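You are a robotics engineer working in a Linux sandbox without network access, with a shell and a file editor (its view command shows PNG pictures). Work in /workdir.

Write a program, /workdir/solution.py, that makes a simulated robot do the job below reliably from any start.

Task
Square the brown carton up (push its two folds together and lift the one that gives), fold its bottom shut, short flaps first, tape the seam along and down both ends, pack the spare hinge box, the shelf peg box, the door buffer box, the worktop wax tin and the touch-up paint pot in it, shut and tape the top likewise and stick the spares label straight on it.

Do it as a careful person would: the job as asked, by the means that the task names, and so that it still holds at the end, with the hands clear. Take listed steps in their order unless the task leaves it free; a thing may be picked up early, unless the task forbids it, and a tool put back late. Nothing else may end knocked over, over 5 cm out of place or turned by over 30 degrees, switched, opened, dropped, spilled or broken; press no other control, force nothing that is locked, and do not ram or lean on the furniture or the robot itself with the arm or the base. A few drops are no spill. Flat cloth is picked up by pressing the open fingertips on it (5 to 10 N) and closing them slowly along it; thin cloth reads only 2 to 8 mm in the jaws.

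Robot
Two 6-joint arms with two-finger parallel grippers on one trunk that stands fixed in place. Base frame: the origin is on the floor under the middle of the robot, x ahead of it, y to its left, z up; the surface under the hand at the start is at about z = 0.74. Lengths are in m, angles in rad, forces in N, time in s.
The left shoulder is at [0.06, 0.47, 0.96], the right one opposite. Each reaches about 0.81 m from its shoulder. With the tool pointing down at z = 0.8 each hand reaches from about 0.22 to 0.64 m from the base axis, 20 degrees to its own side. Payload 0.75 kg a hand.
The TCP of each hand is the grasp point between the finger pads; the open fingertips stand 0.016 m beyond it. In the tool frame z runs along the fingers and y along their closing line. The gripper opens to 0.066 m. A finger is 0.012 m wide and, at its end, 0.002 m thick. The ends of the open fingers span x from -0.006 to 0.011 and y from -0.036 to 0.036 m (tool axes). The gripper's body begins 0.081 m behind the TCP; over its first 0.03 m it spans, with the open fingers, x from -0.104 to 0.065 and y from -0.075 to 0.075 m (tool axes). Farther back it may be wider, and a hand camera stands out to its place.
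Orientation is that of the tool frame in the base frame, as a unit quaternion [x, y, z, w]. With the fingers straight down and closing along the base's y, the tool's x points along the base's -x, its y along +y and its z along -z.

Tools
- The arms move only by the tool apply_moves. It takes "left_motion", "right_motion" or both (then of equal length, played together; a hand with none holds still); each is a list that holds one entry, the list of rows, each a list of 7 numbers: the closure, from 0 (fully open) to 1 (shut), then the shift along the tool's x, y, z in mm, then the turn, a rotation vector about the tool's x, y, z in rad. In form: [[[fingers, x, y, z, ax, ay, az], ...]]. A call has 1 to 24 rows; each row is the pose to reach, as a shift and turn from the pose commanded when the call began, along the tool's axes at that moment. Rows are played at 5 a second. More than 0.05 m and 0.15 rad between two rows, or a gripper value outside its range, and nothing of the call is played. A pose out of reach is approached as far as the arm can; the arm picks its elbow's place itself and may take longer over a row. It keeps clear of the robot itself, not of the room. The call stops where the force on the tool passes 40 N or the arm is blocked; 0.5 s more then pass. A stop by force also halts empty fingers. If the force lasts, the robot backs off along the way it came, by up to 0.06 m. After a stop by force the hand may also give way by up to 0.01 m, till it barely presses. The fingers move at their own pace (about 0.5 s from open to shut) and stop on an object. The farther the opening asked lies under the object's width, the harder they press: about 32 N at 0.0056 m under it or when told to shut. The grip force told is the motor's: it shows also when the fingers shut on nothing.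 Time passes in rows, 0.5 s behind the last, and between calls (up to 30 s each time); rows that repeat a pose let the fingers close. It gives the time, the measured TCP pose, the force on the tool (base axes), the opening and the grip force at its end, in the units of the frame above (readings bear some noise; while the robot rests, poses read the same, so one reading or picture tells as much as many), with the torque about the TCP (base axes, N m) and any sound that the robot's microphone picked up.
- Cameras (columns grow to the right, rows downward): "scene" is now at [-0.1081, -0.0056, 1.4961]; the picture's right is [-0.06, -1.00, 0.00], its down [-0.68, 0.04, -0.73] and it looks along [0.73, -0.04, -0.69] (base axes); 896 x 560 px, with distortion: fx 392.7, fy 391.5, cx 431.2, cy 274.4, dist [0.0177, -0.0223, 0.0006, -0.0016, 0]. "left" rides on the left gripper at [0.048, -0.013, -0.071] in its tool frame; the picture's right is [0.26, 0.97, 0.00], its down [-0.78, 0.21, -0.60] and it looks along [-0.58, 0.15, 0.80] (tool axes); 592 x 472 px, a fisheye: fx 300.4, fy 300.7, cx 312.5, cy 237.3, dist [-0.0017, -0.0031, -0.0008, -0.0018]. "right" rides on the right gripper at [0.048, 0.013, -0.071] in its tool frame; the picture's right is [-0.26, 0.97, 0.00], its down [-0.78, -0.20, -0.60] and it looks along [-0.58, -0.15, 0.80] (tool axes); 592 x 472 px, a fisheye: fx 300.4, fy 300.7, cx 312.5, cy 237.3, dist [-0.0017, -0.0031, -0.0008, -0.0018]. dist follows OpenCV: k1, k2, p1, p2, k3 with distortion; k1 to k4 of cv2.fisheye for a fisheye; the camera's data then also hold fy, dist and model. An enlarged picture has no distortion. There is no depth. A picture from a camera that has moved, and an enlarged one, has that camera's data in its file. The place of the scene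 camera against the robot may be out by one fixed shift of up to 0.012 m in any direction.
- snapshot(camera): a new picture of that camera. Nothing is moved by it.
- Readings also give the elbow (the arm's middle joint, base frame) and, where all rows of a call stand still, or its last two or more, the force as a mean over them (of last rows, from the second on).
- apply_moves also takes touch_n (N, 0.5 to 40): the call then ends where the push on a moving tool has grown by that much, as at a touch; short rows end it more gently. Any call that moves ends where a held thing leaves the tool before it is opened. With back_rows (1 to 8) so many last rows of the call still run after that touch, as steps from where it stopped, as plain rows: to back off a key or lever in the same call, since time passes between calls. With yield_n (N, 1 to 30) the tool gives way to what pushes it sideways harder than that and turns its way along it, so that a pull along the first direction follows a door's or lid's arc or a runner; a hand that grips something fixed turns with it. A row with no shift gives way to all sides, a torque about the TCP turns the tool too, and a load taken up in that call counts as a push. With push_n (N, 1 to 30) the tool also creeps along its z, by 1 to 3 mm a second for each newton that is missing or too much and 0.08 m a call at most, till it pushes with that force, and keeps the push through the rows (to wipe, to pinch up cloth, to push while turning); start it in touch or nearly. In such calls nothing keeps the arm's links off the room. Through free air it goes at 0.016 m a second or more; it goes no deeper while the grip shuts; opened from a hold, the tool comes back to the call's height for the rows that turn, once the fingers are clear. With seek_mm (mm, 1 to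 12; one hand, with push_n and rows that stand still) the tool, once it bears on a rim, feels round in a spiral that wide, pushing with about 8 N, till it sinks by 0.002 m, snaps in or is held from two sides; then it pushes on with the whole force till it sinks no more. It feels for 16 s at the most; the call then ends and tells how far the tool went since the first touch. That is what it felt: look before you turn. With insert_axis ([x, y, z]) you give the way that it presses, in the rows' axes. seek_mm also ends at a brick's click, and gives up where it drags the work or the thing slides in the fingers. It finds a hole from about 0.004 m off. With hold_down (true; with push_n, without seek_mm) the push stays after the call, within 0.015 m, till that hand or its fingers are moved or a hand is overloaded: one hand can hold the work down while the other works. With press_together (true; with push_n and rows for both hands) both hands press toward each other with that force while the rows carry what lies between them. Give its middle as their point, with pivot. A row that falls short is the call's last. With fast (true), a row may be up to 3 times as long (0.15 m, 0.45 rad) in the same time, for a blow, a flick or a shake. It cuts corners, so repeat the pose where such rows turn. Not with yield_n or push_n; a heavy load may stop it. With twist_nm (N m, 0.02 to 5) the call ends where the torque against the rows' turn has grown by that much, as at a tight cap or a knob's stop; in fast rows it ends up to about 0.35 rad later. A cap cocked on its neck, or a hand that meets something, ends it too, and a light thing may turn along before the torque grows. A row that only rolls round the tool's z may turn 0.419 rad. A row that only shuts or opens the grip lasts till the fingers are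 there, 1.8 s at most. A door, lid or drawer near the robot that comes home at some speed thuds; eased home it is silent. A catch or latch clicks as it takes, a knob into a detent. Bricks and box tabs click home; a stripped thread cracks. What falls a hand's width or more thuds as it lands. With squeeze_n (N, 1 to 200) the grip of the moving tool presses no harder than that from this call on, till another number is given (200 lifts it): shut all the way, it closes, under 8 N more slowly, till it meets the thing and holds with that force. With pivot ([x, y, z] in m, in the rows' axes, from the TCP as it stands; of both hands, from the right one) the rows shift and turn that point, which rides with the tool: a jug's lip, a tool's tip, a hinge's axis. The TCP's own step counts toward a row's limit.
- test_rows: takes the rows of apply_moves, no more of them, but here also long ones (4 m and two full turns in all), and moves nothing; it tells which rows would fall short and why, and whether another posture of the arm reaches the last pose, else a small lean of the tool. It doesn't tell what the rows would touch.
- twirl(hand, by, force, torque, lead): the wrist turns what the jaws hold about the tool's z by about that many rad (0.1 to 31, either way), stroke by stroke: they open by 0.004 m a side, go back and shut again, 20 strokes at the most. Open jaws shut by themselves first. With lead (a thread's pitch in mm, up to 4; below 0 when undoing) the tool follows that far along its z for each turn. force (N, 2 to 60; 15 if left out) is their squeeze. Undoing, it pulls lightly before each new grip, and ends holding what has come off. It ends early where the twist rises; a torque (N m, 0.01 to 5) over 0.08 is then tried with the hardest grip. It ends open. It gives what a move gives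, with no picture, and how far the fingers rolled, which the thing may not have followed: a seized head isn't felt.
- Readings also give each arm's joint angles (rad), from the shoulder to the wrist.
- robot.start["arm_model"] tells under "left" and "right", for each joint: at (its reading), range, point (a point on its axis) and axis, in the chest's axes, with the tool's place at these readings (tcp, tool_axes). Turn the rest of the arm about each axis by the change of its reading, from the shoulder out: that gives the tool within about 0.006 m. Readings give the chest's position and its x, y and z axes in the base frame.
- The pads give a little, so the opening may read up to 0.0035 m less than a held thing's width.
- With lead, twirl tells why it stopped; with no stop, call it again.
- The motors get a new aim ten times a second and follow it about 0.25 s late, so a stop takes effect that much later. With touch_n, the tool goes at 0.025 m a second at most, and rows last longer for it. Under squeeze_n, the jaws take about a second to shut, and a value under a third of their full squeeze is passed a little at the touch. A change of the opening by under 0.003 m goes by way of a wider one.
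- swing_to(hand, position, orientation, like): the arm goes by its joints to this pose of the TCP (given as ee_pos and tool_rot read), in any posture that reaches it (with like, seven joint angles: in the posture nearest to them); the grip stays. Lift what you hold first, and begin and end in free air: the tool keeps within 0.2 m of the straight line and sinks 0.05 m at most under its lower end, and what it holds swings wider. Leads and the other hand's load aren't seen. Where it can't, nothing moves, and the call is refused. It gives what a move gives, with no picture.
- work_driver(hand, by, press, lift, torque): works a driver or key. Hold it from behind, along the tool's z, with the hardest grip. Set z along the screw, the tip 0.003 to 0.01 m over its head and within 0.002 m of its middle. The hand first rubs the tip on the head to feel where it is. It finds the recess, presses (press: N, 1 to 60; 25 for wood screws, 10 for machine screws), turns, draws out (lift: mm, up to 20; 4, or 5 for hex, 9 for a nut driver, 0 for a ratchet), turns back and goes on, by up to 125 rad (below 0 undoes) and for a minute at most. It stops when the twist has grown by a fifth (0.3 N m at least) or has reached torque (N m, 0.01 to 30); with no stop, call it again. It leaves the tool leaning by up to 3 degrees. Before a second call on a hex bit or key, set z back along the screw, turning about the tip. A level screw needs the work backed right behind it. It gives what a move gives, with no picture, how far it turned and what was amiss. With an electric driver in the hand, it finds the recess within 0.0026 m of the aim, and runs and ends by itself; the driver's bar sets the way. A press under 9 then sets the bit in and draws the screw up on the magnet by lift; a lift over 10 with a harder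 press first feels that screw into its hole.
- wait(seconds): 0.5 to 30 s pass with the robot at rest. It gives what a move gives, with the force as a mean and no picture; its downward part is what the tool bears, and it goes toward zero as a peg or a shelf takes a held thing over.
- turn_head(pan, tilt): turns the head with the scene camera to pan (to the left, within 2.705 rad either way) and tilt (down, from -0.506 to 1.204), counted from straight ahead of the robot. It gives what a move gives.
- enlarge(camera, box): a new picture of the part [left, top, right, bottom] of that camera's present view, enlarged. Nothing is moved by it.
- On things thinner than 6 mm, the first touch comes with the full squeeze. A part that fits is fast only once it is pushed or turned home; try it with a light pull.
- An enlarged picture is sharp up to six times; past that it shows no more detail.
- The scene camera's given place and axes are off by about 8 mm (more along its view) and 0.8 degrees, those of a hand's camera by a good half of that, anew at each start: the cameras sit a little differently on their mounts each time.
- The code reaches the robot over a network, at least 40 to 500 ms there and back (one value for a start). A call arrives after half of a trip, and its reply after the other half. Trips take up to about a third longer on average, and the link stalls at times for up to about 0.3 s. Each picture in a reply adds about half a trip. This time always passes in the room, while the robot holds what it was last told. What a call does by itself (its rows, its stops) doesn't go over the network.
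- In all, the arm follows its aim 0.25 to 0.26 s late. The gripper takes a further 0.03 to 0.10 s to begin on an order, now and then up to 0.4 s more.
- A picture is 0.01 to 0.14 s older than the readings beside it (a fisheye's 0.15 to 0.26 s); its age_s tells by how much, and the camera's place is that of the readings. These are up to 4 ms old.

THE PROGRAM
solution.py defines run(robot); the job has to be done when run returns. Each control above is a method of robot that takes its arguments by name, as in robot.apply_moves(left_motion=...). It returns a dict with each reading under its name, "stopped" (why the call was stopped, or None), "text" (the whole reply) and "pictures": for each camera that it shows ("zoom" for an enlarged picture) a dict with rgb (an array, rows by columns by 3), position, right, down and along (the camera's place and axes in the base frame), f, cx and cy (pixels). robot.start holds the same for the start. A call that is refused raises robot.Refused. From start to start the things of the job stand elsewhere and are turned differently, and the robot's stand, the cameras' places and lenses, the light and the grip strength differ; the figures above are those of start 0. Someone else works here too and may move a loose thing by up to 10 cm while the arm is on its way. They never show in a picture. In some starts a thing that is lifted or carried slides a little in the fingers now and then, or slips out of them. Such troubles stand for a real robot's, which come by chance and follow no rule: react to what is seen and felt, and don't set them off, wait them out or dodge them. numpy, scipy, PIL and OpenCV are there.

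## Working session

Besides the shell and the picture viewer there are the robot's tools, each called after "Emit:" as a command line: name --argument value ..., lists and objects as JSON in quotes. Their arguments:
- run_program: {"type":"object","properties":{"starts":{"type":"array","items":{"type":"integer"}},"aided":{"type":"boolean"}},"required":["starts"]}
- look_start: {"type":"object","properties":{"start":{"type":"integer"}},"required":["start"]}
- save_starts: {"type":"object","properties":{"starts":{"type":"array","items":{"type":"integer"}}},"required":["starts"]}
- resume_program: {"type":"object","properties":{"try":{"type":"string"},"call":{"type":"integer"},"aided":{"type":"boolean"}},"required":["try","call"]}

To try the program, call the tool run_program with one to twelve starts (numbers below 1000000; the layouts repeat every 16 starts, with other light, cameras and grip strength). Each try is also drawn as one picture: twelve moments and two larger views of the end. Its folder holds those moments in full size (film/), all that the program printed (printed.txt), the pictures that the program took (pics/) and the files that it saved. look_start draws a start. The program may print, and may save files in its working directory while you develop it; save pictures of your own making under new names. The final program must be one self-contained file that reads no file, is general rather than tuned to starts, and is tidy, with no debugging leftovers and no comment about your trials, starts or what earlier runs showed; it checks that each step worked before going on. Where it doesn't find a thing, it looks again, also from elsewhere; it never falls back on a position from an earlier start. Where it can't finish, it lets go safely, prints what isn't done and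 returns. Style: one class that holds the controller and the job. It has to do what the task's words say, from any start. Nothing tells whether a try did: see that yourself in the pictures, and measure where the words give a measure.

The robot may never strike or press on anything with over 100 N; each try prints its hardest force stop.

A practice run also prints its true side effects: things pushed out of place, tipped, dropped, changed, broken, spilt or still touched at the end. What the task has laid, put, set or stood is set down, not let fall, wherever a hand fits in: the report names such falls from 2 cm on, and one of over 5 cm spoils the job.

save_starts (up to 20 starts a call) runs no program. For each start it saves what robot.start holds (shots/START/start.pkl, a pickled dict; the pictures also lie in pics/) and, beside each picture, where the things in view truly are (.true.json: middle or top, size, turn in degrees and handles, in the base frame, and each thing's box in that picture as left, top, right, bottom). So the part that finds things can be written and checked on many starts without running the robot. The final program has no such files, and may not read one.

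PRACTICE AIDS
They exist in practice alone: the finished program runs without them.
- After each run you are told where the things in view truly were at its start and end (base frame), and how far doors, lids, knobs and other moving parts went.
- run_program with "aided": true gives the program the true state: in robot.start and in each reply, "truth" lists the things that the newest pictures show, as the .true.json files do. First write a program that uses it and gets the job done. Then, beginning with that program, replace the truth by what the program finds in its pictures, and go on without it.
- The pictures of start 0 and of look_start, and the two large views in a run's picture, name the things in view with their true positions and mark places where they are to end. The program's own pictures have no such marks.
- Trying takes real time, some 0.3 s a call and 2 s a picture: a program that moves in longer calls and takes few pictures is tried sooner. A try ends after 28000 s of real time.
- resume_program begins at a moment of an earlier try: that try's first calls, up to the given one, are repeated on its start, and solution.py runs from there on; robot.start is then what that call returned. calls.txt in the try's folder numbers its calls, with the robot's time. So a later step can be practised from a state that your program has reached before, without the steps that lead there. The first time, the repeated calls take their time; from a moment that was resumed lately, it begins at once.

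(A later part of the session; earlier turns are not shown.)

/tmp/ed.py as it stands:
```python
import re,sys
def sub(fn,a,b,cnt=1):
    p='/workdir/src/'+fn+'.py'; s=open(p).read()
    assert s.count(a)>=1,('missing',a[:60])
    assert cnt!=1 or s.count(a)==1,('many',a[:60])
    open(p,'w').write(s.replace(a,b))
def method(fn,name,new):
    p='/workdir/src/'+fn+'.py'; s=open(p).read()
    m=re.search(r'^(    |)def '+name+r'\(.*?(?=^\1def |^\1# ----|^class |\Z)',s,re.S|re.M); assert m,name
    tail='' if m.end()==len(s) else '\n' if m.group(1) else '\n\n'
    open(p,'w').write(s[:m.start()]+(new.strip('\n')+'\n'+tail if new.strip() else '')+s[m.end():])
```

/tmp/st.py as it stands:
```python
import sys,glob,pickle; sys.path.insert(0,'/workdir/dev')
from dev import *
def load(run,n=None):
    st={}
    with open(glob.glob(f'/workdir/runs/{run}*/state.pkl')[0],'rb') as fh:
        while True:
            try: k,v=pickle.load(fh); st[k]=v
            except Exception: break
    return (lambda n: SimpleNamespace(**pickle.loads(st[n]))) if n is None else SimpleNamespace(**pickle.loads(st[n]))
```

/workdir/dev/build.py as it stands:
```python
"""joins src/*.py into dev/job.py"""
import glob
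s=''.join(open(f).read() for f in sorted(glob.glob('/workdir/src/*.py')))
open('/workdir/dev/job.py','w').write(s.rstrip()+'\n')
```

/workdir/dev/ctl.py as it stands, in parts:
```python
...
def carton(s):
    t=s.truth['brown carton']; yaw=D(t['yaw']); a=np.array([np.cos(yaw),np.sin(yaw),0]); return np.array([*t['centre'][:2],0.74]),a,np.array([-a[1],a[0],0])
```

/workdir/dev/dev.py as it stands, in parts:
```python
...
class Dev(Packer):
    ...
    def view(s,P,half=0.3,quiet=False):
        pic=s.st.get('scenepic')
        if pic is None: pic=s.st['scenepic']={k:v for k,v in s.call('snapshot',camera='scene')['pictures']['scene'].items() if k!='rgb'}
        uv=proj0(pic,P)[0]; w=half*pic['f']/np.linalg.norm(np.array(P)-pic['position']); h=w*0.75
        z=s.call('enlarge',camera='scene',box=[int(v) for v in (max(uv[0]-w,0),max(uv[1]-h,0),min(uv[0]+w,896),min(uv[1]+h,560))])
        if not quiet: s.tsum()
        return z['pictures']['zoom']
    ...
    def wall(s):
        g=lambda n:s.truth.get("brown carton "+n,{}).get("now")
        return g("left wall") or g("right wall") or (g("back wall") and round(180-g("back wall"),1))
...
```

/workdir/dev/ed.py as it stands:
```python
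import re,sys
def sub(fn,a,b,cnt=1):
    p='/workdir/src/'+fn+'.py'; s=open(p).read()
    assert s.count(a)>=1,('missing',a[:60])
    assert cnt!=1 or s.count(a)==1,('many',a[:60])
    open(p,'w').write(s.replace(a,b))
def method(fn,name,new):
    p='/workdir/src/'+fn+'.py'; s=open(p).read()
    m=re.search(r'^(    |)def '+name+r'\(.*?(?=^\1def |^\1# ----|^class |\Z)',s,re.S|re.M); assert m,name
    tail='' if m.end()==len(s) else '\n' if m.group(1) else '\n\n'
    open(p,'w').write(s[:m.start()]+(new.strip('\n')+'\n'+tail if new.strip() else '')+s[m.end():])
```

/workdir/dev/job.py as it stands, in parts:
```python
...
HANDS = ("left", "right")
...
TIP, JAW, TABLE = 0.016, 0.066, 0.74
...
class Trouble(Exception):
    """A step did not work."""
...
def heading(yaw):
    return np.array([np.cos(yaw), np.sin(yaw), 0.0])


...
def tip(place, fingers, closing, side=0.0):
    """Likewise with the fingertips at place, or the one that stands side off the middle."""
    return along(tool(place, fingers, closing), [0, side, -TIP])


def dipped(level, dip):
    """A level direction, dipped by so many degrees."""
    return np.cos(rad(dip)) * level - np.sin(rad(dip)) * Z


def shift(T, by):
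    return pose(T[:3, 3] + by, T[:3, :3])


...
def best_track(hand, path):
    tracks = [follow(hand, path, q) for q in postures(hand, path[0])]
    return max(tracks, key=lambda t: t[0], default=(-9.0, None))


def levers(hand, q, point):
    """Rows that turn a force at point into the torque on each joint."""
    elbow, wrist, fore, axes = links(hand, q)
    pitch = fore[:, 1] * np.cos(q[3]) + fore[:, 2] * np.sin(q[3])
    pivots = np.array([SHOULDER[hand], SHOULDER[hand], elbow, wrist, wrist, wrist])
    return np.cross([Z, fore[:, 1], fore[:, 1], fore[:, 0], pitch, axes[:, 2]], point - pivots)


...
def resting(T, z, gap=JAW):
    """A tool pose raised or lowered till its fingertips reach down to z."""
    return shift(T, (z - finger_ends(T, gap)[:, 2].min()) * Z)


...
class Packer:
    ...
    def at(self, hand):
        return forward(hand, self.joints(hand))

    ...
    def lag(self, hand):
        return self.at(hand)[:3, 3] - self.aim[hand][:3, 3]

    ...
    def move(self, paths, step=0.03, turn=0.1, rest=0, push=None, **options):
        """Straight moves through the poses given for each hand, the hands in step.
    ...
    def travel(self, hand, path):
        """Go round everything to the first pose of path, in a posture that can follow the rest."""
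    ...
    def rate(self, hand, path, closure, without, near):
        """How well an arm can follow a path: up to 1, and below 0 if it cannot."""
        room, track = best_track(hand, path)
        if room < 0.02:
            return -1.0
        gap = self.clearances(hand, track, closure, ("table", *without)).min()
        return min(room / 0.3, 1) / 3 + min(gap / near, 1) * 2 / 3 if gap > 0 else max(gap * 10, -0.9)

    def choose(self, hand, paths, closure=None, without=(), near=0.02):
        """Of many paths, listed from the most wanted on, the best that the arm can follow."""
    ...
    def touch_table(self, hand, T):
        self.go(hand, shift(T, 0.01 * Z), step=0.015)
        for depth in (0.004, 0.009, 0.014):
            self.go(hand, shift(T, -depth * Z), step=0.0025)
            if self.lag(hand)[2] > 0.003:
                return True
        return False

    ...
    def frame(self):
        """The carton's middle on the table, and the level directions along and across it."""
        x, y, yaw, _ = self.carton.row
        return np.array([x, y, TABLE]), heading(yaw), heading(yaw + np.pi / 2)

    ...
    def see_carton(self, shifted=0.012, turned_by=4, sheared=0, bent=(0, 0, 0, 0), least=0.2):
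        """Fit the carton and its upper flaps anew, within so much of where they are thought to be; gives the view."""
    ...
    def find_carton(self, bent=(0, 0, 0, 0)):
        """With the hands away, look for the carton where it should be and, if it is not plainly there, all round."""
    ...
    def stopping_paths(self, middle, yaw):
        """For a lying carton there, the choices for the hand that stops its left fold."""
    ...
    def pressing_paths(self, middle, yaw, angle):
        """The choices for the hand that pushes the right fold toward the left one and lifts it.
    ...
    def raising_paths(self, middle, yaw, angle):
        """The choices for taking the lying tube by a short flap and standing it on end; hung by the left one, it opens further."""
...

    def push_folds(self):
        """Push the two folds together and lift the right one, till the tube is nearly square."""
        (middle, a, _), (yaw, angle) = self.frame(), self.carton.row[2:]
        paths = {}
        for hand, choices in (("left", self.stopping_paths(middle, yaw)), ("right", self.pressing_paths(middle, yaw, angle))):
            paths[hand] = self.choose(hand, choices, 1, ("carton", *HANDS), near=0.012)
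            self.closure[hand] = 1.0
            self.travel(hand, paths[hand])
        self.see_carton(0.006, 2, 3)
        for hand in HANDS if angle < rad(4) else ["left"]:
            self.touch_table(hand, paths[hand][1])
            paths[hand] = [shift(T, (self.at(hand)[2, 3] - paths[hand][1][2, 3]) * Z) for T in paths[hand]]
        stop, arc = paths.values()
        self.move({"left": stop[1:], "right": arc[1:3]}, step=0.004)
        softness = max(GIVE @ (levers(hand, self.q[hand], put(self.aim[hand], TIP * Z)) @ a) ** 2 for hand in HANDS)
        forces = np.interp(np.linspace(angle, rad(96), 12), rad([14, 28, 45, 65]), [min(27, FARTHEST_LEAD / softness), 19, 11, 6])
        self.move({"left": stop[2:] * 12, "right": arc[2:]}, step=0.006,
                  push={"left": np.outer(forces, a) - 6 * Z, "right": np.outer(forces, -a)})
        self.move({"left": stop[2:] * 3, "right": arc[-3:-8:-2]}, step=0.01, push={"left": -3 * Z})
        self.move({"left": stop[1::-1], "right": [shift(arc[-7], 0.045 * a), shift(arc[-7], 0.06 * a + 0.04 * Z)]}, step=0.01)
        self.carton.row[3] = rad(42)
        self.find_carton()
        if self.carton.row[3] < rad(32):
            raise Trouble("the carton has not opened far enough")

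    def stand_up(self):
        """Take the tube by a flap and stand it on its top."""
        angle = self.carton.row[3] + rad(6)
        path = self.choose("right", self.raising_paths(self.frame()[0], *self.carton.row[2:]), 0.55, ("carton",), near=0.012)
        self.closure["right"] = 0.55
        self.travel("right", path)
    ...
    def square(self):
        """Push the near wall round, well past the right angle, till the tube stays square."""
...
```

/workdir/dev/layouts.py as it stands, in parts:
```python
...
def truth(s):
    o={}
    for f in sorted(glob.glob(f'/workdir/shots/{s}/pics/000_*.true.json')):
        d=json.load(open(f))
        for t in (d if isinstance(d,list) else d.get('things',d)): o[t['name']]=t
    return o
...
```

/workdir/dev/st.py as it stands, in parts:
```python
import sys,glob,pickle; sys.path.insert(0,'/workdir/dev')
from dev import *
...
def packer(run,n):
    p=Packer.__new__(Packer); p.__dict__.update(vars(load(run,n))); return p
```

Emit:
resume_program --try "122_start3" --call 212 --aided true

```text
start 3: the program ran to its end; ended at 440 s after 25 calls; force stops 0; side effects: none; picture: runs/125_start3/film.png
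truly, at the start (base frame, m): brown carton middle [0.446, -0.131, 0.742], turned -95.0 degrees; spare hinge box middle [0.383, 0.174, 0.757], turned -34.0 degrees; brown carton inside top [0.402, -0.126, 0.828], turned -95.0 degrees; shelf peg box middle [0.367, 0.077, 0.753], turned 166.0 degrees; door buffer box middle [0.536, 0.276, 0.755], turned 175.0 degrees; worktop wax tin middle [0.608, 0.039, 0.753], turned 162.0 degrees; touch-up paint pot middle [0.581, 0.171, 0.765], turned 164.0 degrees; spares label middle [0.675, 0.196, 0.815], turned -68.0 degrees; brown carton left bottom flap middle [0.36, -0.087, 0.749], turned to 0.0 degrees (shut 90.0, open 0.0); brown carton front bottom flap middle [0.353, -0.122, 0.742], turned to 0.0 degrees (shut 90.0, open 0.0); brown carton left wall middle [0.45, -0.096, 0.749], turned to 2.0 degrees (shut 90.0, open 0.0); brown carton back bottom flap middle [0.337, -0.291, 0.752], turned to 0.0 degrees (shut 90.0, open 0.0); brown carton back wall middle [0.431, -0.3, 0.752], turned to 178.0 degrees (shut 90.0, open 0.0); brown carton left top flap middle [0.539, -0.104, 0.749], turned to 0.0 degrees (shut 90.0, open 0.0); brown carton right bottom flap middle [0.338, -0.326, 0.745], turned to -0.0 degrees (shut 90.0, open 0.0); brown carton front top flap middle [0.54, -0.139, 0.742], turned to 0.0 degrees (shut 90.0, open 0.0)
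truly, at the end (base frame, m): brown carton middle [0.488, -0.114, 0.742], turned -82.0 degrees; spare hinge box middle [0.383, 0.174, 0.757], turned -34.0 degrees; brown carton inside top [0.444, -0.12, 0.828], turned -82.0 degrees; shelf peg box middle [0.362, 0.311, 0.753], turned 180.0 degrees; door buffer box middle [0.536, 0.276, 0.755], turned 175.0 degrees; worktop wax tin middle [0.465, 0.392, 0.753], turned 139.0 degrees; touch-up paint pot middle [0.581, 0.171, 0.765], turned 164.0 degrees; spares label middle [0.675, 0.196, 0.815], turned -68.0 degrees; brown carton left wall middle [0.483, -0.079, 0.749], turned to 2.0 degrees (shut 90.0, open 0.0); brown carton left bottom flap middle [0.394, -0.092, 0.748], turned to 0.2 degrees (shut 90.0, open 0.0); brown carton front bottom flap middle [0.395, -0.128, 0.742], turned to 0.0 degrees (shut 90.0, open 0.0); brown carton left top flap middle [0.572, -0.066, 0.748], turned to 0.2 degrees (shut 90.0, open 0.0); brown carton right bottom flap middle [0.429, -0.33, 0.745], turned to -0.1 degrees (shut 90.0, open 0.0); brown carton back wall middle [0.513, -0.282, 0.752], turned to 178.0 degrees (shut 90.0, open 0.0); brown carton back bottom flap middle [0.42, -0.296, 0.751], turned to 0.4 degrees (shut 90.0, open 0.0); brown carton front top flap middle [0.581, -0.1, 0.742], turned to 0.0 degrees (shut 90.0, open 0.0)
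truly, parts that move: brown carton left bottom flap turns from 90 (shut) to 0 (open) degrees: 0 at the start, 0 to 0.2 on the way, 0.2 at the end; brown carton front bottom flap turns from 90 (shut) to 0 (open) degrees: 0 at the start, 0 to 0.1 on the way, 0 at the end; brown carton left wall turns from 90 (shut) to 0 (open) degrees: 2 at the start, 2 to 2 on the way, 2 at the end; brown carton back bottom flap turns from 90 (shut) to 0 (open) degrees: 0 at the start, 0 to 0.4 on the way, 0.4 at the end; brown carton back wall turns from 90 (shut) to 0 (open) degrees: 178 at the start, 178 to 178 on the way, 178 at the end; brown carton left top flap turns from 90 (shut) to 0 (open) degrees: 0 at the start, 0 to 0.2 on the way, 0.2 at the end; brown carton right bottom flap turns from 90 (shut) to 0 (open) degrees: -0 at the start, -0.1 to -0 on the way, -0.1 at the end; brown carton front top flap turns from 90 (shut) to 0 (open) degrees: 0 at the start, 0 to 0.1 on the way, 0 at the end
[213] C 0.472 -0.124 -81 3 f0.41 e-3,-1,-0 wNone t0
[217] C 0.469 -0.124 -81 2 f0.39 e-6,-1,-0 w2.0 t0
220 touch_:934 e-6,-1,-0 w2.0 t0 [0 0 0 0] l[0,-4,4]F[-2,1,1] r[2,2,1]F[-2,1,0]
222 touch_:936 e-6,-1,-0 w2.0 t0 [0 0 0 0] l[-1,-3,4]F[-3,5,5] r[2,2,2]F[-1,0,2]
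[222] touch left [0.41 0.02] z 0.2 lag 4.1 F [-3.  5.  5.]
224 touch_:934 e-6,-1,-0 w2.0 t0 [0 0 0 0] l[-1,-4,4]F[-4,4,5] r[1,3,2]F[-1,-1,0]
226 touch_:936 e-6,-1,-0 w2.0 t0 [0 0 0 0] l[0,-4,4]F[-4,3,4] r[1,3,2]F[-4,1,4]
228 touch_:936 e-6,-1,-0 w2.0 t0 [0 0 0 0] l[0,-4,3]F[-3,3,5] r[2,3,8]F[-8,-2,13]
[228] touch right [ 0.49 -0.44] z 0.4 lag 7.7 F [-8. -2. 13.]
230 push_f:1402 e-6,-1,-0 w2.0 t0 [0 0 0 0] l[1,0,1]F[-2,2,2] r[1,-4,0]F[2,-1,-1]
232 push_f:1405 e-7,-1,1 w2.0 t6 [0 0 0 0] l[0,-5,1]F[-6,18,3] r[-4,-2,-1]F[5,-17,-1]
234 push_f:1405 e-12,-9,1 w2.0 t15 [0 0 0 0] l[4,-1,0]F[-3,13,9] r[7,-28,3]F[2,-18,3]
236 push_f:1405 e-18,-17,1 w2.0 t18 [0 0 0 0] l[9,6,0]F[0,0,0] r[23,-79,-5]F[0,0,1]
TROUBLE push_folds a move fell short: stopped in row 10 (right hand): the arm was blocked; the commanded pose is now the measured one [('push_folds', 1405), ('move', 61), ('move', 710)]
[236]  | l [0.426 0.008 0.754] e[0. 0. 0.] 0.0d F[0. 0. 0.] g0.0 | r [ 0.487 -0.386  0.895] e[0. 0. 0.] 0.0d F[0. 0. 1.] g0.0 // stopped in row 10 (right hand): the arm was blocked; the commanded pose is now the measured one
```

```bash
cd /workdir; cat /tmp/m1.py | head -40; cat > /tmp/ss.py <<'E'
import sys; sys.path.insert(0,'/workdir/dev')
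from st import *
s=packer('122_start3',203)
for x,yaw in product((0.47,0.45,0.43,0.41,0.39),(-100,-90,-80)):
    o=f'{x} {yaw}: '
    for y in (-0.16,-0.13,-0.09):
        m=np.array([x,y,TABLE]); a=heading(rad(yaw)); F=[]; R=[]
        for hand,cl,paths in (('left',1,s.stopping_paths(m,rad(yaw))),('right',1,s.pressing_paths(m,rad(yaw),rad(2))),('right',0.55,s.raising_paths(m,rad(yaw),rad(39)))):
            sc=[]
            for p in paths:
                sc.append(s.rate(hand,p,cl,('carton',*HANDS),0.012))
                if sc[-1]>0.9: break
            p=paths[int(np.argmax(sc))]; R.append(max(sc))
            if cl==1 and max(sc)>0:
                q=best_track(hand,p[2:3])[1][0]; F.append(0.057/(GIVE@(levers(hand,q,put(p[2],TIP*Z))@a)**2))
        o+=f'| F{np.round(F).astype(int)} r{np.round(R,1)} '
    print(o)
print(s.edge)
E
OMP_NUM_THREADS=1 timeout 550 python3 /tmp/ss.py
```

```text
import sys; sys.path.insert(0,'/workdir/dev')
from mock import *
class B(Belief):
    def attempt(s,f,*a,**k): return f(*a)
    def free_good(s,n):
        Belief.free_good(s,n); print('freed',n); s.goods[n].T[:3,3]=s.free_spots(n,s.goods[n].T[0,3]+np.arange(-0.06,0.061,0.015),s.goods[n].T[1,3]+np.arange(-0.06,0.061,0.015))[0]
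def fn(s):
    s.step(s.clear_table); r=s.carton.row.copy(); print([n[:8] for n,g in s.goods.items() if g.T[1,3]<0.11])
    s.step(s.lay_ready); print(((s.carton.row-r)[:2]).round(2),s.carton.row[:2].round(3),round(np.degrees(s.carton.row[2])),round(s.rate_site(s.frame()[0],s.carton.row[2]),2))
    s.step(s.push_folds); s.step(s.stand_up)
each(fn,[int(a) for a in sys.argv[1:]] or range(16),B)
0.47 -100: | F[22 45] r[ 1.   1.  -0.1] | F[23 47] r[ 1.   1.  -0.1] | F[24 48] r[ 1.   1.  -0.1] 
0.47 -90: | F[30 33] r[0.9 1.  0.3] | F[30 34] r[1.  1.  0.2] | F[30 35] r[ 1.   1.  -0.1] 
0.47 -80: | F[40 26] r[1. 1. 1.] | F[36 26] r[1.  1.  0.9] | F[36 26] r[1. 1. 1.] 
0.45 -100: | F[24 49] r[ 1.   1.  -0.2] | F[24 51] r[ 1.   1.  -0.2] | F[25 52] r[ 1.   1.  -0.2] 
0.45 -90: | F[32 35] r[ 1.  1. -0.] | F[31 36] r[ 1.  1. -0.] | F[31 38] r[ 1.   1.  -0.2] 
0.45 -80: | F[41 27] r[1. 1. 1.] | F[41 28] r[0.9 1.  1. ] | F[38 28] r[1. 1. 1.] 
0.43 -100: | F[25 52] r[ 0.9  1.  -0.3] | F[26 55] r[ 1.   1.  -0.3] | F[26 57] r[ 1.   1.  -0.3] 
0.43 -90: | F[34 38] r[ 1.   1.  -0.2] | F[32 39] r[ 1.   1.  -0.3] | F[33 41] r[ 1.   1.  -0.3] 
0.43 -80: | F[43 29] r[1.  1.  0.8] | F[41 30] r[1.  1.  0.7] | F[39 30] r[1.  1.  0.7] 
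0.41 -100: | F[27 56] r[ 1.   1.  -0.3] | F[27 60] r[ 1.   1.  -0.3] | F[28 61] r[ 1.   1.  -0.3] 
0.41 -90: | F[35 40] r[ 1.   1.  -0.3] | F[34 43] r[ 1.   1.  -0.3] | F[35 45] r[ 1.   1.  -0.3] 
0.41 -80: | F[44 31] r[ 1.  1. -0.] | F[42 32] r[ 1.  1. -0.] | F[40 33] r[ 1.  1. -0.] 
0.39 -100: | F[29 60] r[ 1.   1.  -0.3] | F[28 65] r[ 1.   1.  -0.3] | F[30 66] r[ 1.   1.  -0.3] 
0.39 -90: | F[37 43] r[ 1.   1.  -0.3] | F[37 46] r[ 0.9  1.  -0.3] | F[36 49] r[ 1.   1.  -0.3] 
0.39 -80: | F[44 33] r[ 1.   1.  -0.2] | F[42 34] r[ 1.   1.  -0.2] | F[39 35] r[ 1.   1.  -0.2] 
0.306
```

```bash
cd /workdir; cat > /tmp/e.py <<'E'
import sys; sys.path.insert(0,'/workdir/dev')
from ed import *
V='20_vision'; C='60_carton'; F='70_flaps'; T='75_tape'
method(C,'push_folds','''
    def push_folds(self):
        """Push the two folds together and lift the right one, till the tube is square."""
        (middle, a, _), (yaw, angle) = self.frame(), self.carton.row[2:]
        paths = {}
        for hand, choices in (("left", self.stopping_paths(middle, yaw)), ("right", self.pressing_paths(middle, yaw, angle))):
            paths[hand] = self.choose(hand, choices, 1, ("carton", *HANDS), near=0.012)
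            self.closure[hand] = 1.0
            self.travel(hand, paths[hand])
        self.see_carton(0.006, 2, 3)
        for hand in HANDS if angle < rad(4) else ["left"]:
            self.touch_table(hand, paths[hand][1])
            paths[hand] = [shift(T, (self.at(hand)[2, 3] - paths[hand][1][2, 3]) * Z) for T in paths[hand]]
        self.move({hand: path[1:3] for hand, path in paths.items()}, step=0.004)
        if angle < rad(4):
            self.move({hand: path[2] for hand, path in paths.items()}, push={"left": 10 * a - 4 * Z, "right": -10 * a})
            paths = {hand: [shift(T, self.lag(hand) @ a * a) for T in path] for hand, path in paths.items()}
        stop, arc = paths.values()
        softness = max(GIVE @ (levers(hand, self.q[hand], put(self.aim[hand], TIP * Z)) @ a) ** 2 for hand in HANDS)
        forces = np.interp(np.linspace(angle, rad(96), 12), rad([20, 33, 48, 65]), [min(29, FARTHEST_LEAD / softness), 19, 11, 6])
        for part, step in ((slice(3), 0.003), (slice(3, 12), 0.006)):
            self.move({"left": (stop[2:] * 12)[part], "right": arc[2:][part]}, step=step,
                      push={"left": np.outer(forces[part], a) - 6 * Z, "right": np.outer(forces[part], -a)})
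        self.move({"left": stop[2:] * 3, "right": arc[-3:-8:-2]}, step=0.01, push={"left": -3 * Z})
        self.move({"left": stop[1::-1], "right": [shift(arc[-7], 0.045 * a), shift(arc[-7], 0.06 * a + 0.04 * Z)]}, step=0.01)
        self.carton.row[3] = rad(42)
        self.find_carton()
        if self.carton.row[3] < rad(32):
            raise Trouble("the carton has not opened far enough")
''')
E
python3 /tmp/e.py; sed -i 's/(0.47,0.45,0.43,0.41,0.39),(-100,-90,-80)/(0.49,0.47,0.45),(-86,-83)/' /tmp/ss.py; OMP_NUM_THREADS=1 timeout 550 python3 /tmp/ss.py
```

```text
0.49 -86: | F[32 27] r[0.9 1.  1. ] | F[32 28] r[1. 1. 1.] | F[31 28] r[1.  1.  0.9] 
0.49 -83: | F[35 26] r[1. 1. 1.] | F[35 26] r[0.9 1.  1. ] | F[33 26] r[1. 1. 1.] 
0.47 -86: | F[34 29] r[1.  1.  0.9] | F[32 30] r[1.  1.  0.9] | F[32 31] r[1.  1.  0.7] 
0.47 -83: | F[37 27] r[1. 1. 1.] | F[34 28] r[1. 1. 1.] | F[34 28] r[1. 1. 1.] 
0.45 -86: | F[36 31] r[1.  1.  0.3] | F[33 32] r[1.  1.  0.3] | F[34 33] r[1.  1.  0.2] 
0.45 -83: | F[39 29] r[1.  1.  0.8] | F[36 30] r[1.  1.  0.8] | F[36 30] r[1.  1.  0.8] 
0.306
```

Emit:
resume_program --try "122_start3" --call 212 --aided true

```text
start 3: the program ran to its end; ended at 433 s after 21 calls; force stops 0; side effects: spares carton is still touched; spares carton right is still touched; picture: runs/126_start3/film.png
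truly, at the start (base frame, m): brown carton middle [0.446, -0.131, 0.742], turned -95.0 degrees; spare hinge box middle [0.383, 0.174, 0.757], turned -34.0 degrees; brown carton inside top [0.402, -0.126, 0.828], turned -95.0 degrees; shelf peg box middle [0.367, 0.077, 0.753], turned 166.0 degrees; door buffer box middle [0.536, 0.276, 0.755], turned 175.0 degrees; worktop wax tin middle [0.608, 0.039, 0.753], turned 162.0 degrees; touch-up paint pot middle [0.581, 0.171, 0.765], turned 164.0 degrees; spares label middle [0.675, 0.196, 0.815], turned -68.0 degrees; brown carton left bottom flap middle [0.36, -0.087, 0.749], turned to 0.0 degrees (shut 90.0, open 0.0); brown carton front bottom flap middle [0.353, -0.122, 0.742], turned to 0.0 degrees (shut 90.0, open 0.0); brown carton left wall middle [0.45, -0.096, 0.749], turned to 2.0 degrees (shut 90.0, open 0.0); brown carton back bottom flap middle [0.337, -0.291, 0.752], turned to 0.0 degrees (shut 90.0, open 0.0); brown carton back wall middle [0.431, -0.3, 0.752], turned to 178.0 degrees (shut 90.0, open 0.0); brown carton left top flap middle [0.539, -0.104, 0.749], turned to 0.0 degrees (shut 90.0, open 0.0); brown carton right bottom flap middle [0.338, -0.326, 0.745], turned to -0.0 degrees (shut 90.0, open 0.0); brown carton front top flap middle [0.54, -0.139, 0.742], turned to 0.0 degrees (shut 90.0, open 0.0)
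truly, at the end (base frame, m): brown carton middle [0.477, -0.123, 0.754], turned -83.0 degrees; spare hinge box middle [0.383, 0.174, 0.757], turned -34.0 degrees; brown carton inside top [0.431, -0.12, 0.84], turned -83.0 degrees; shelf peg box middle [0.362, 0.311, 0.753], turned 180.0 degrees; door buffer box middle [0.536, 0.276, 0.755], turned 175.0 degrees; worktop wax tin middle [0.465, 0.392, 0.753], turned 139.0 degrees; touch-up paint pot middle [0.581, 0.171, 0.765], turned 164.0 degrees; spares label middle [0.675, 0.196, 0.815], turned -68.0 degrees; brown carton right wall middle [0.502, -0.325, 0.778], turned to 2.0 degrees (shut 90.0, open 0.0); brown carton left wall middle [0.472, -0.088, 0.757], turned to 2.0 degrees (shut 90.0, open 0.0); brown carton left bottom flap middle [0.383, -0.099, 0.757], turned to 0.0 degrees (shut 90.0, open 0.0); brown carton right bottom flap middle [0.413, -0.337, 0.778], turned to 0.0 degrees (shut 90.0, open 0.0); brown carton back wall middle [0.498, -0.29, 0.781], turned to 178.0 degrees (shut 90.0, open 0.0); brown carton front bottom flap middle [0.383, -0.135, 0.754], turned to 0.1 degrees (shut 90.0, open 0.0); brown carton back bottom flap middle [0.405, -0.302, 0.781], turned to 0.0 degrees (shut 90.0, open 0.0); brown carton left top flap middle [0.561, -0.076, 0.757], turned to 0.0 degrees (shut 90.0, open 0.0)
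truly, parts that move: brown carton left bottom flap turns from 90 (shut) to 0 (open) degrees: 0 at the start, 0 to 0 on the way, 0 at the end; brown carton front bottom flap turns from 90 (shut) to 0 (open) degrees: 0 at the start, 0 to 0.1 on the way, 0.1 at the end; brown carton left wall turns from 90 (shut) to 0 (open) degrees: 2 at the start, 2 to 2 on the way, 2 at the end; brown carton back bottom flap turns from 90 (shut) to 0 (open) degrees: 0 at the start, 0 to 0 on the way, 0 at the end; brown carton back wall turns from 90 (shut) to 0 (open) degrees: 178 at the start, 178 to 178 on the way, 178 at the end; brown carton left top flap turns from 90 (shut) to 0 (open) degrees: 0 at the start, 0 to 0 on the way, 0 at the end; brown carton right bottom flap turns from 90 (shut) to 0 (open) degrees: -0 at the start, -0 to -0 on the way, 0 at the end; brown carton front top flap turns from 90 (shut) to 0 (open) degrees: 0 at the start, 0 to 0.1 on the way, 0.1 at the end
[213] C 0.472 -0.124 -81 3 f0.41 e-3,-1,-0 wNone t0
[217] C 0.469 -0.124 -81 2 f0.39 e-6,-1,-0 w2.0 t0
220 touch_:934 e-6,-1,-0 w2.0 t0 [0 0 0 0] l[-1,-3,3]F[-2,1,1] r[1,2,0]F[-2,1,0]
222 touch_:936 e-6,-1,-0 w2.0 t0 [0 0 0 0] l[-1,-4,4]F[-2,3,2] r[1,2,1]F[-2,0,1]
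[222] touch left [0.41 0.02] z 0.1 lag 4.1 F [-2.  3.  2.]
224 touch_:934 e-6,-1,-0 w2.0 t0 [0 0 0 0] l[-1,-4,4]F[-3,3,4] r[0,3,1]F[-2,-1,0]
226 touch_:936 e-6,-1,-0 w2.0 t0 [0 0 0 0] l[-1,-4,4]F[-3,3,3] r[1,2,3]F[-4,0,6]
[226] touch right [ 0.49 -0.44] z 0.8 lag 3.3 F [-4. -0.  6.]
228 push_f:1401 e-6,-1,-0 w2.0 t0 [0 0 0 0] l[1,0,1]F[-1,2,1] r[1,-1,0]F[2,-1,-2]
230 push_f:1403 e-5,-2,1 w2.0 t0 [0 0 0 0] l[-2,-3,-1]F[-3,9,1] r[-2,5,0]F[4,-7,0]
232 push_f:1409 e-8,-1,2 w2.0 t6 [0 0 0 0] l[2,-2,0]F[0,1,1] r[-4,-9,-5]F[-1,0,0]
TROUBLE push_folds a move fell short: stopped in row 21 (right hand): the arm was blocked; the commanded pose is now the measured one [('push_folds', 1409), ('move', 61), ('move', 710)]
[232]  | l [ 0.419 -0.003  0.754] e[0. 0. 0.] 0.0d F[-0.  1.  1.] g0.0 | r [ 0.476 -0.421  0.796] e[0. 0. 0.] 0.0d F[-1. -0.  0.] g0.0 // stopped in row 21 (right hand): the arm was blocked; the commanded pose is now the measured one
```

```bash
cd /workdir; cat > solution.py <<'E'
import sys; sys.path.insert(0,'/workdir/dev')
from dev import *
import dev
def run(robot):
    s=Dev(robot,('122_start3',212)); real=print; dev.print=lambda *a,**k:None
    s.find_carton(); s.closure.update(left=1.0,right=1.0)
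    for ld,rd,lz,lift in ((50,58,0,.02),(50,74,0,.02),(50,85,0,.02),(66,74,0,.02),(75,74,0,.02),(50,74,.003,.02),(50,74,0,.008),(50,58,0,.008),(50,48,0,.02),(50,58,0,.003)):
        (m,a,b),yaw=s.frame(),s.carton.row[2]; P={}
        try:
            P['left']=s.choose('left',[[shift(T,0.04*Z),T,shift(T,0.016*a)] for T in [resting(tip(m-0.14*a-0.035*b,dipped(a,ld),r*a),TABLE,0) for r in (1,-1)]],1,('carton',*HANDS),near=0.012)
            P['right']=s.choose('right',[[shift(T,0.016*a+0.04*Z),shift(T,0.016*a),T] for T in [resting(tip(m+0.293*a-0.035*b,dipped(-a,rd),r*a),TABLE,0) for r in (1,-1)]],1,('carton',*HANDS),near=0.012)
        except NoRoom: real('no room',ld,rd); continue
        for h in HANDS:
            s.travel(h,P[h]); s.touch_table(h,P[h][1]); P[h]=[shift(T,(s.at(h)[2,3]-P[h][1][2,3]+lz*(h=='left'))*Z) for T in P[h]]
        s.move({h:p[1:3] for h,p in P.items()},step=0.004)
        dn=-4*Z*(lz==0)
        s.move({h:p[2] for h,p in P.items()},push={'left':9*a+dn,'right':-9*a})
        P={h:[shift(T,s.lag(h)@a*a) for T in p] for h,p in P.items()}; o=f'{ld} {rd} {lz} {lift}:'
        for F in (10,14,18,21,24):
            s.move({'left':P['left'][2],'right':shift(P['right'][2],lift*Z)},step=0.004,push={'left':F*a+dn,'right':-F*a})
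            f=s.now['left_ft_force'][1],s.now['right_ft_force'][1]; s.view(m+0.08*a,0.3,True); o+=f" {F}({f[0]:.0f},{-f[1]:.0f}) w{s.wall()} t{s.truth['brown carton']['tilt']};"
            if s.wall()>7: break
        real(o)
        s.move({h:p[2] for h,p in P.items()},step=0.004,push={'left':5*a,'right':-5*a})
        s.move({h:p[2::-1] for h,p in P.items()},step=0.008); s.see_carton(0.015,4)
E
```

```text
(no output)
```

Emit:
resume_program --try "122_start3" --call 212 --aided true

```text
start 3: the program ran to its end; ended at 658 s after 199 calls; force stops 0; side effects: none; picture: runs/127_start3/film.png
truly, at the start (base frame, m): brown carton middle [0.446, -0.131, 0.742], turned -95.0 degrees; spare hinge box middle [0.383, 0.174, 0.757], turned -34.0 degrees; brown carton inside top [0.402, -0.126, 0.828], turned -95.0 degrees; shelf peg box middle [0.367, 0.077, 0.753], turned 166.0 degrees; door buffer box middle [0.536, 0.276, 0.755], turned 175.0 degrees; worktop wax tin middle [0.608, 0.039, 0.753], turned 162.0 degrees; touch-up paint pot middle [0.581, 0.171, 0.765], turned 164.0 degrees; spares label middle [0.675, 0.196, 0.815], turned -68.0 degrees; brown carton left bottom flap middle [0.36, -0.087, 0.749], turned to 0.0 degrees (shut 90.0, open 0.0); brown carton front bottom flap middle [0.353, -0.122, 0.742], turned to 0.0 degrees (shut 90.0, open 0.0); brown carton left wall middle [0.45, -0.096, 0.749], turned to 2.0 degrees (shut 90.0, open 0.0); brown carton back bottom flap middle [0.337, -0.291, 0.752], turned to 0.0 degrees (shut 90.0, open 0.0); brown carton back wall middle [0.431, -0.3, 0.752], turned to 178.0 degrees (shut 90.0, open 0.0); brown carton left top flap middle [0.539, -0.104, 0.749], turned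 to 0.0 degrees (shut 90.0, open 0.0); brown carton right bottom flap middle [0.338, -0.326, 0.745], turned to -0.0 degrees (shut 90.0, open 0.0); brown carton front top flap middle [0.54, -0.139, 0.742], turned to 0.0 degrees (shut 90.0, open 0.0)
truly, at the end (base frame, m): brown carton middle [0.495, -0.121, 0.742], turned -89.0 degrees; spare hinge box middle [0.381, 0.176, 0.757], turned -35.0 degrees; brown carton inside top [0.45, -0.123, 0.828], turned -89.0 degrees; shelf peg box middle [0.362, 0.311, 0.753], turned 180.0 degrees; door buffer box middle [0.536, 0.276, 0.755], turned 175.0 degrees; worktop wax tin middle [0.465, 0.392, 0.753], turned 139.0 degrees; touch-up paint pot middle [0.581, 0.171, 0.765], turned 164.0 degrees; spares label middle [0.675, 0.196, 0.815], turned -68.0 degrees; brown carton right wall middle [0.499, -0.327, 0.745], turned to 2.0 degrees (shut 90.0, open 0.0); brown carton left wall middle [0.494, -0.086, 0.749], turned to 2.0 degrees (shut 90.0, open 0.0); brown carton left bottom flap middle [0.404, -0.088, 0.749], turned to 0.0 degrees (shut 90.0, open 0.0); brown carton right bottom flap middle [0.409, -0.329, 0.745], turned to 0.0 degrees (shut 90.0, open 0.0); brown carton back wall middle [0.499, -0.291, 0.752], turned to 178.0 degrees (shut 90.0, open 0.0); brown carton back bottom flap middle [0.405, -0.294, 0.752], turned to 0.0 degrees (shut 90.0, open 0.0); brown carton front bottom flap middle [0.401, -0.124, 0.742], turned to 0.2 degrees (shut 90.0, open 0.0); brown carton right top flap middle [0.589, -0.324, 0.745], turned to 0.1 degrees (shut 90.0, open 0.0)
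truly, parts that move: brown carton left bottom flap turns from 90 (shut) to 0 (open) degrees: 0 at the start, 0 to 0 on the way, 0 at the end; brown carton front bottom flap turns from 90 (shut) to 0 (open) degrees: 0 at the start, 0 to 0.2 on the way, 0.2 at the end; brown carton left wall turns from 90 (shut) to 0 (open) degrees: 2 at the start, 2 to 8.4 on the way, 2 at the end; brown carton back bottom flap turns from 90 (shut) to 0 (open) degrees: 0 at the start, 0 to 0 on the way, 0 at the end; brown carton back wall turns from 90 (shut) to 0 (open) degrees: 178 at the start, 171.6 to 178 on the way, 178 at the end; brown carton left top flap turns from 90 (shut) to 0 (open) degrees: 0 at the start, 0 to 0 on the way, 0 at the end; brown carton right bottom flap turns from 90 (shut) to 0 (open) degrees: -0 at the start, -0 to -0 on the way, 0 at the end; brown carton front top flap turns from 90 (shut) to 0 (open) degrees: 0 at the start, 0 to 0.1 on the way, 0.1 at the end
50 58 0 0.02: 10(13,9) w2.0 t2; 14(16,13) w2.0 t3; 18(18,17) w8.3 t0;
50 74 0 0.02: 10(12,9) w2.0 t2; 14(13,10) w7.8 t0;
50 85 0 0.02: 10(11,9) w2.0 t2; 14(13,11) w2.0 t2; 18(18,15) w2.0 t2; 21(18,16) w2.1 t2; 24(22,19) w8.2 t0;
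66 74 0 0.02: 10(7,8) w2.0 t2; 14(14,12) w2.0 t2; 18(18,15) w2.0 t2; 21(18,16) w2.0 t2; 24(24,20) w2.0 t2;
75 74 0 0.02: 10(11,7) w2.0 t2; 14(16,10) w2.0 t2; 18(22,15) w2.0 t2; 21(19,16) w2.0 t2; 24(24,20) w2.0 t2;
50 74 0.003 0.02: 10(10,9) w2.0 t2; 14(14,12) w7.8 t0;
50 74 0 0.008: 10(9,6) w2.0 t1; 14(10,10) w2.0 t1; 18(16,15) w2.0 t1; 21(16,14) w4.1 t0; 24(23,20) w4.2 t0;
50 58 0 0.008: 10(13,9) w2.0 t1; 14(15,13) w2.0 t1; 18(17,16) w2.0 t1; 21(20,18) w3.7 t0; 24(20,20) w3.9 t0;
50 48 0 0.02: 10(13,10) w2.0 t3; 14(14,12) w2.0 t3; 18(18,16) w8.4 t0;
50 58 0 0.003: 10(11,9) w2.0 t0; 14(16,12) w2.0 t0; 18(18,16) w2.0 t0; 21(20,19) w2.1 t0; 24(21,19) w2.2 t0;
```

```bash
cd /workdir; python3 - <<'E'
s=open('solution.py').read()
a=s.index('for ld,rd'); b=s.index(':\n',a)
s=s[:a]+'for ld,rd,lz,lift,lt in ((45,74,0,.02,0),(45,66,0,.02,0),(45,70,0,.035,0),(50,70,0,.035,0),(50,70,0,.02,0),(50,78,0,.02,0),(45,70,0,.02,20),(45,70,0,.02,35),(56,70,0,.02,0),(45,70,0,.02,0),(45,58,0,.035,0))'+s[b:]
s=s.replace("dipped(a,ld),r*a)","dipped(heading(yaw+rad(lt)),ld),r*heading(yaw+rad(lt)))").replace("{lz} {lift}:","{lt} {lift}:").replace("(10,14,18,21,24)","(8,11,14,17,20,24)").replace('''o+=f" {F}({f[0]:.0f},{-f[1]:.0f}) w{s.wall()} t{s.truth['brown carton']['tilt']};"''','''o+=f" {F}:w{s.wall()}"''')
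open('solution.py','w').write(s)
E
```

```text
(no output)
```

Emit:
resume_program --try "122_start3" --call 212 --aided true

```text
start 3: the program ran to its end; ended at 558 s after 111 calls; force stops 0; side effects: none; picture: runs/128_start3/film.png
truly, at the start (base frame, m): brown carton middle [0.446, -0.131, 0.742], turned -95.0 degrees; spare hinge box middle [0.383, 0.174, 0.757], turned -34.0 degrees; brown carton inside top [0.402, -0.126, 0.828], turned -95.0 degrees; shelf peg box middle [0.367, 0.077, 0.753], turned 166.0 degrees; door buffer box middle [0.536, 0.276, 0.755], turned 175.0 degrees; worktop wax tin middle [0.608, 0.039, 0.753], turned 162.0 degrees; touch-up paint pot middle [0.581, 0.171, 0.765], turned 164.0 degrees; spares label middle [0.675, 0.196, 0.815], turned -68.0 degrees; brown carton left bottom flap middle [0.36, -0.087, 0.749], turned to 0.0 degrees (shut 90.0, open 0.0); brown carton front bottom flap middle [0.353, -0.122, 0.742], turned to 0.0 degrees (shut 90.0, open 0.0); brown carton left wall middle [0.45, -0.096, 0.749], turned to 2.0 degrees (shut 90.0, open 0.0); brown carton back bottom flap middle [0.337, -0.291, 0.752], turned to 0.0 degrees (shut 90.0, open 0.0); brown carton back wall middle [0.431, -0.3, 0.752], turned to 178.0 degrees (shut 90.0, open 0.0); brown carton left top flap middle [0.539, -0.104, 0.749], turned to 0.0 degrees (shut 90.0, open 0.0); brown carton right bottom flap middle [0.338, -0.326, 0.745], turned to -0.0 degrees (shut 90.0, open 0.0); brown carton front top flap middle [0.54, -0.139, 0.742], turned to 0.0 degrees (shut 90.0, open 0.0)
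truly, at the end (base frame, m): brown carton middle [0.481, -0.126, 0.742], turned -85.0 degrees; spare hinge box middle [0.381, 0.177, 0.757], turned -34.0 degrees; brown carton inside top [0.436, -0.13, 0.828], turned -85.0 degrees; shelf peg box middle [0.362, 0.311, 0.753], turned 180.0 degrees; door buffer box middle [0.536, 0.276, 0.755], turned 175.0 degrees; worktop wax tin middle [0.465, 0.392, 0.753], turned 139.0 degrees; touch-up paint pot middle [0.581, 0.171, 0.765], turned 164.0 degrees; spares label middle [0.675, 0.196, 0.815], turned -68.0 degrees; brown carton right wall middle [0.499, -0.33, 0.745], turned to 2.0 degrees (shut 90.0, open 0.0); brown carton left wall middle [0.477, -0.091, 0.749], turned to 2.0 degrees (shut 90.0, open 0.0); brown carton right bottom flap middle [0.409, -0.338, 0.745], turned to 0.0 degrees (shut 90.0, open 0.0); brown carton left bottom flap middle [0.388, -0.099, 0.749], turned to 0.0 degrees (shut 90.0, open 0.0); brown carton back wall middle [0.496, -0.295, 0.752], turned to 178.0 degrees (shut 90.0, open 0.0); brown carton back bottom flap middle [0.402, -0.303, 0.752], turned to 0.0 degrees (shut 90.0, open 0.0); brown carton front bottom flap middle [0.387, -0.134, 0.742], turned to 0.2 degrees (shut 90.0, open 0.0); brown carton right top flap middle [0.588, -0.322, 0.745], turned to -0.0 degrees (shut 90.0, open 0.0)
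truly, parts that move: brown carton left bottom flap turns from 90 (shut) to 0 (open) degrees: 0 at the start, 0 to 0 on the way, 0 at the end; brown carton front bottom flap turns from 90 (shut) to 0 (open) degrees: 0 at the start, 0 to 0.2 on the way, 0.2 at the end; brown carton left wall turns from 90 (shut) to 0 (open) degrees: 2 at the start, 2 to 13 on the way, 2 at the end; brown carton back bottom flap turns from 90 (shut) to 0 (open) degrees: 0 at the start, 0 to 0 on the way, 0 at the end; brown carton back wall turns from 90 (shut) to 0 (open) degrees: 178 at the start, 167 to 178 on the way, 178 at the end; brown carton left top flap turns from 90 (shut) to 0 (open) degrees: 0 at the start, 0 to 0 on the way, 0 at the end; brown carton right bottom flap turns from 90 (shut) to 0 (open) degrees: -0 at the start, -0 to 0.1 on the way, 0 at the end; brown carton front top flap turns from 90 (shut) to 0 (open) degrees: 0 at the start, 0 to 0.1 on the way, 0.1 at the end
no room 45 74
no room 45 66
no room 45 70
50 70 0 0.035: 8:w2.0 11:w2.0 14:w2.0 17:w2.0 20:w13.0
50 70 0 0.02: 8:w2.0 11:w2.0 14:w8.0
50 78 0 0.02: 8:w2.0 11:w2.0 14:w7.9
no room 45 70
45 70 35 0.02: 8:w2.0 11:w2.0 14:w2.0 17:w2.0 20:w2.0 24:w8.6
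56 70 0 0.02: 8:w2.0 11:w2.0 14:w2.0 17:w2.0 20:w2.0 24:w2.0
no room 45 70
no room 45 58
```

```bash
cd /workdir; sed -n '/^def hand_balls/,/^def box_distance/p' src/10_geom.py | head -40; sed -n '/^def tool/,/^def between/p' src/10_geom.py | head -50; python3 - <<'E'
s=open('solution.py').read()
a=s.index('for ld,rd'); b=s.index(':\n',a)
s=s[:a]+'for ld,rd,lz,lift,lt in ((50,72,0,.035,1),(50,72,0,.035,-1),(40,72,0,.035,1),(40,72,0,.035,-1),(58,72,0,.035,1),(58,72,0,.035,-1),(47,72,0,.035,0),(50,72,.002,.035,0),(50,72,.005,.035,0),(56,72,.003,.02,0))'+s[b:]
s=s.replace("dipped(heading(yaw+rad(lt)),ld),r*heading(yaw+rad(lt)))","dipped(a,ld),lt*b if lt else r*a)").replace("for r in (1,-1)]],1,('carton',*HANDS),near=0.012)","for r in (1,-1)]],1,('carton',*HANDS,*GOODS),near=0.012)",1)
open('solution.py','w').write(s)
E
```

```text
def hand_balls(closure):
    """The gripper as balls (x, y, z, radius) in the tool frame."""
    g = JAW / 2 * (1 - closure)
    pairs = [(0.002, g + 0.002, 0.009, 0.007), (0.002, g + 0.007, -0.012, 0.012), (0, g + 0.012, -0.035, 0.018),
             (0, g + 0.014, -0.062, 0.024), (0, 0.047, -0.108, 0.031)]
    middle = [(0, 0, -0.11, 0.036), (0.05, 0, -0.08, 0.017), (-0.05, 0, -0.125, 0.022), (-0.083, 0, -0.108, 0.03),
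              (0, 0, -0.155, 0.036), (0, 0, -HAND, 0.042)]
    return np.array([(x, k * y, z, r) for x, y, z, r in pairs for k in (1, -1)] + middle)


def finger_ends(T, gap=JAW):
    return put(T, np.vstack([(FINGER[:4] + gap / 2 * Y) * [1, side, 1] for side in (1, -1)]))


def resting(T, z, gap=JAW):
    """A tool pose raised or lowered till its fingertips reach down to z."""
    return shift(T, (z - finger_ends(T, gap)[:, 2].min()) * Z)


def arm_balls(hand, q, balls):
    """Middles and radii of the arm's balls for many postures, given those that ride with the tool."""
    elbow, wrist, _, axes = links(hand, q)
    riding = wrist[:, None] + (balls[:, :3] + HAND * Z) @ axes.transpose(0, 2, 1)
    fore = elbow[:, None] + np.array([0, 0.2, 0.4, 0.6, 0.8])[:, None] * (wrist - elbow)[:, None]
    return np.concatenate([riding, fore], axis=1), np.r_[balls[:, 3], 0.055, 0.045, 0.04, 0.04, 0.04]

def tool(place, fingers, closing):
    """The tool with its TCP at place, from the way the fingers point and close."""
    z = unit(fingers)
    y = unit(closing - z * (closing @ z))
    return pose(place, np.column_stack([np.cross(y, z), y, z]))


def tip(place, fingers, closing, side=0.0):
    """Likewise with the fingertips at place, or the one that stands side off the middle."""
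    return along(tool(place, fingers, closing), [0, side, -TIP])


def dipped(level, dip):
    """A level direction, dipped by so many degrees."""
    return np.cos(rad(dip)) * level - np.sin(rad(dip)) * Z


def shift(T, by):
    return pose(T[:3, 3] + by, T[:3, :3])


def along(T, by):
    return shift(T, T[:3, :3] @ np.asarray(by, float))


def turned(T, axis, angle, about):
    R = Rotation.from_rotvec(axis * angle).as_matrix()
    return pose(about + R @ (T[:3, 3] - about), R @ T[:3, :3])


def nudge(change, about=np.zeros(3)):
    """The motion by a shift and a turn about a point, six numbers in all."""
    R = Rotation.from_rotvec(change[3:]).as_matrix()
    return pose(about + change[:3] - R @ about, R)


def put(T, points):
    return np.asarray(points, float) @ T[:3, :3].T + T[:3, 3]


def inverse(T):
    return np.linalg.inv(T)


def turn_between(A, B):
    return Rotation.from_matrix(B[:3, :3] @ A[:3, :3].T).as_rotvec()


def between(A, B, t):
```

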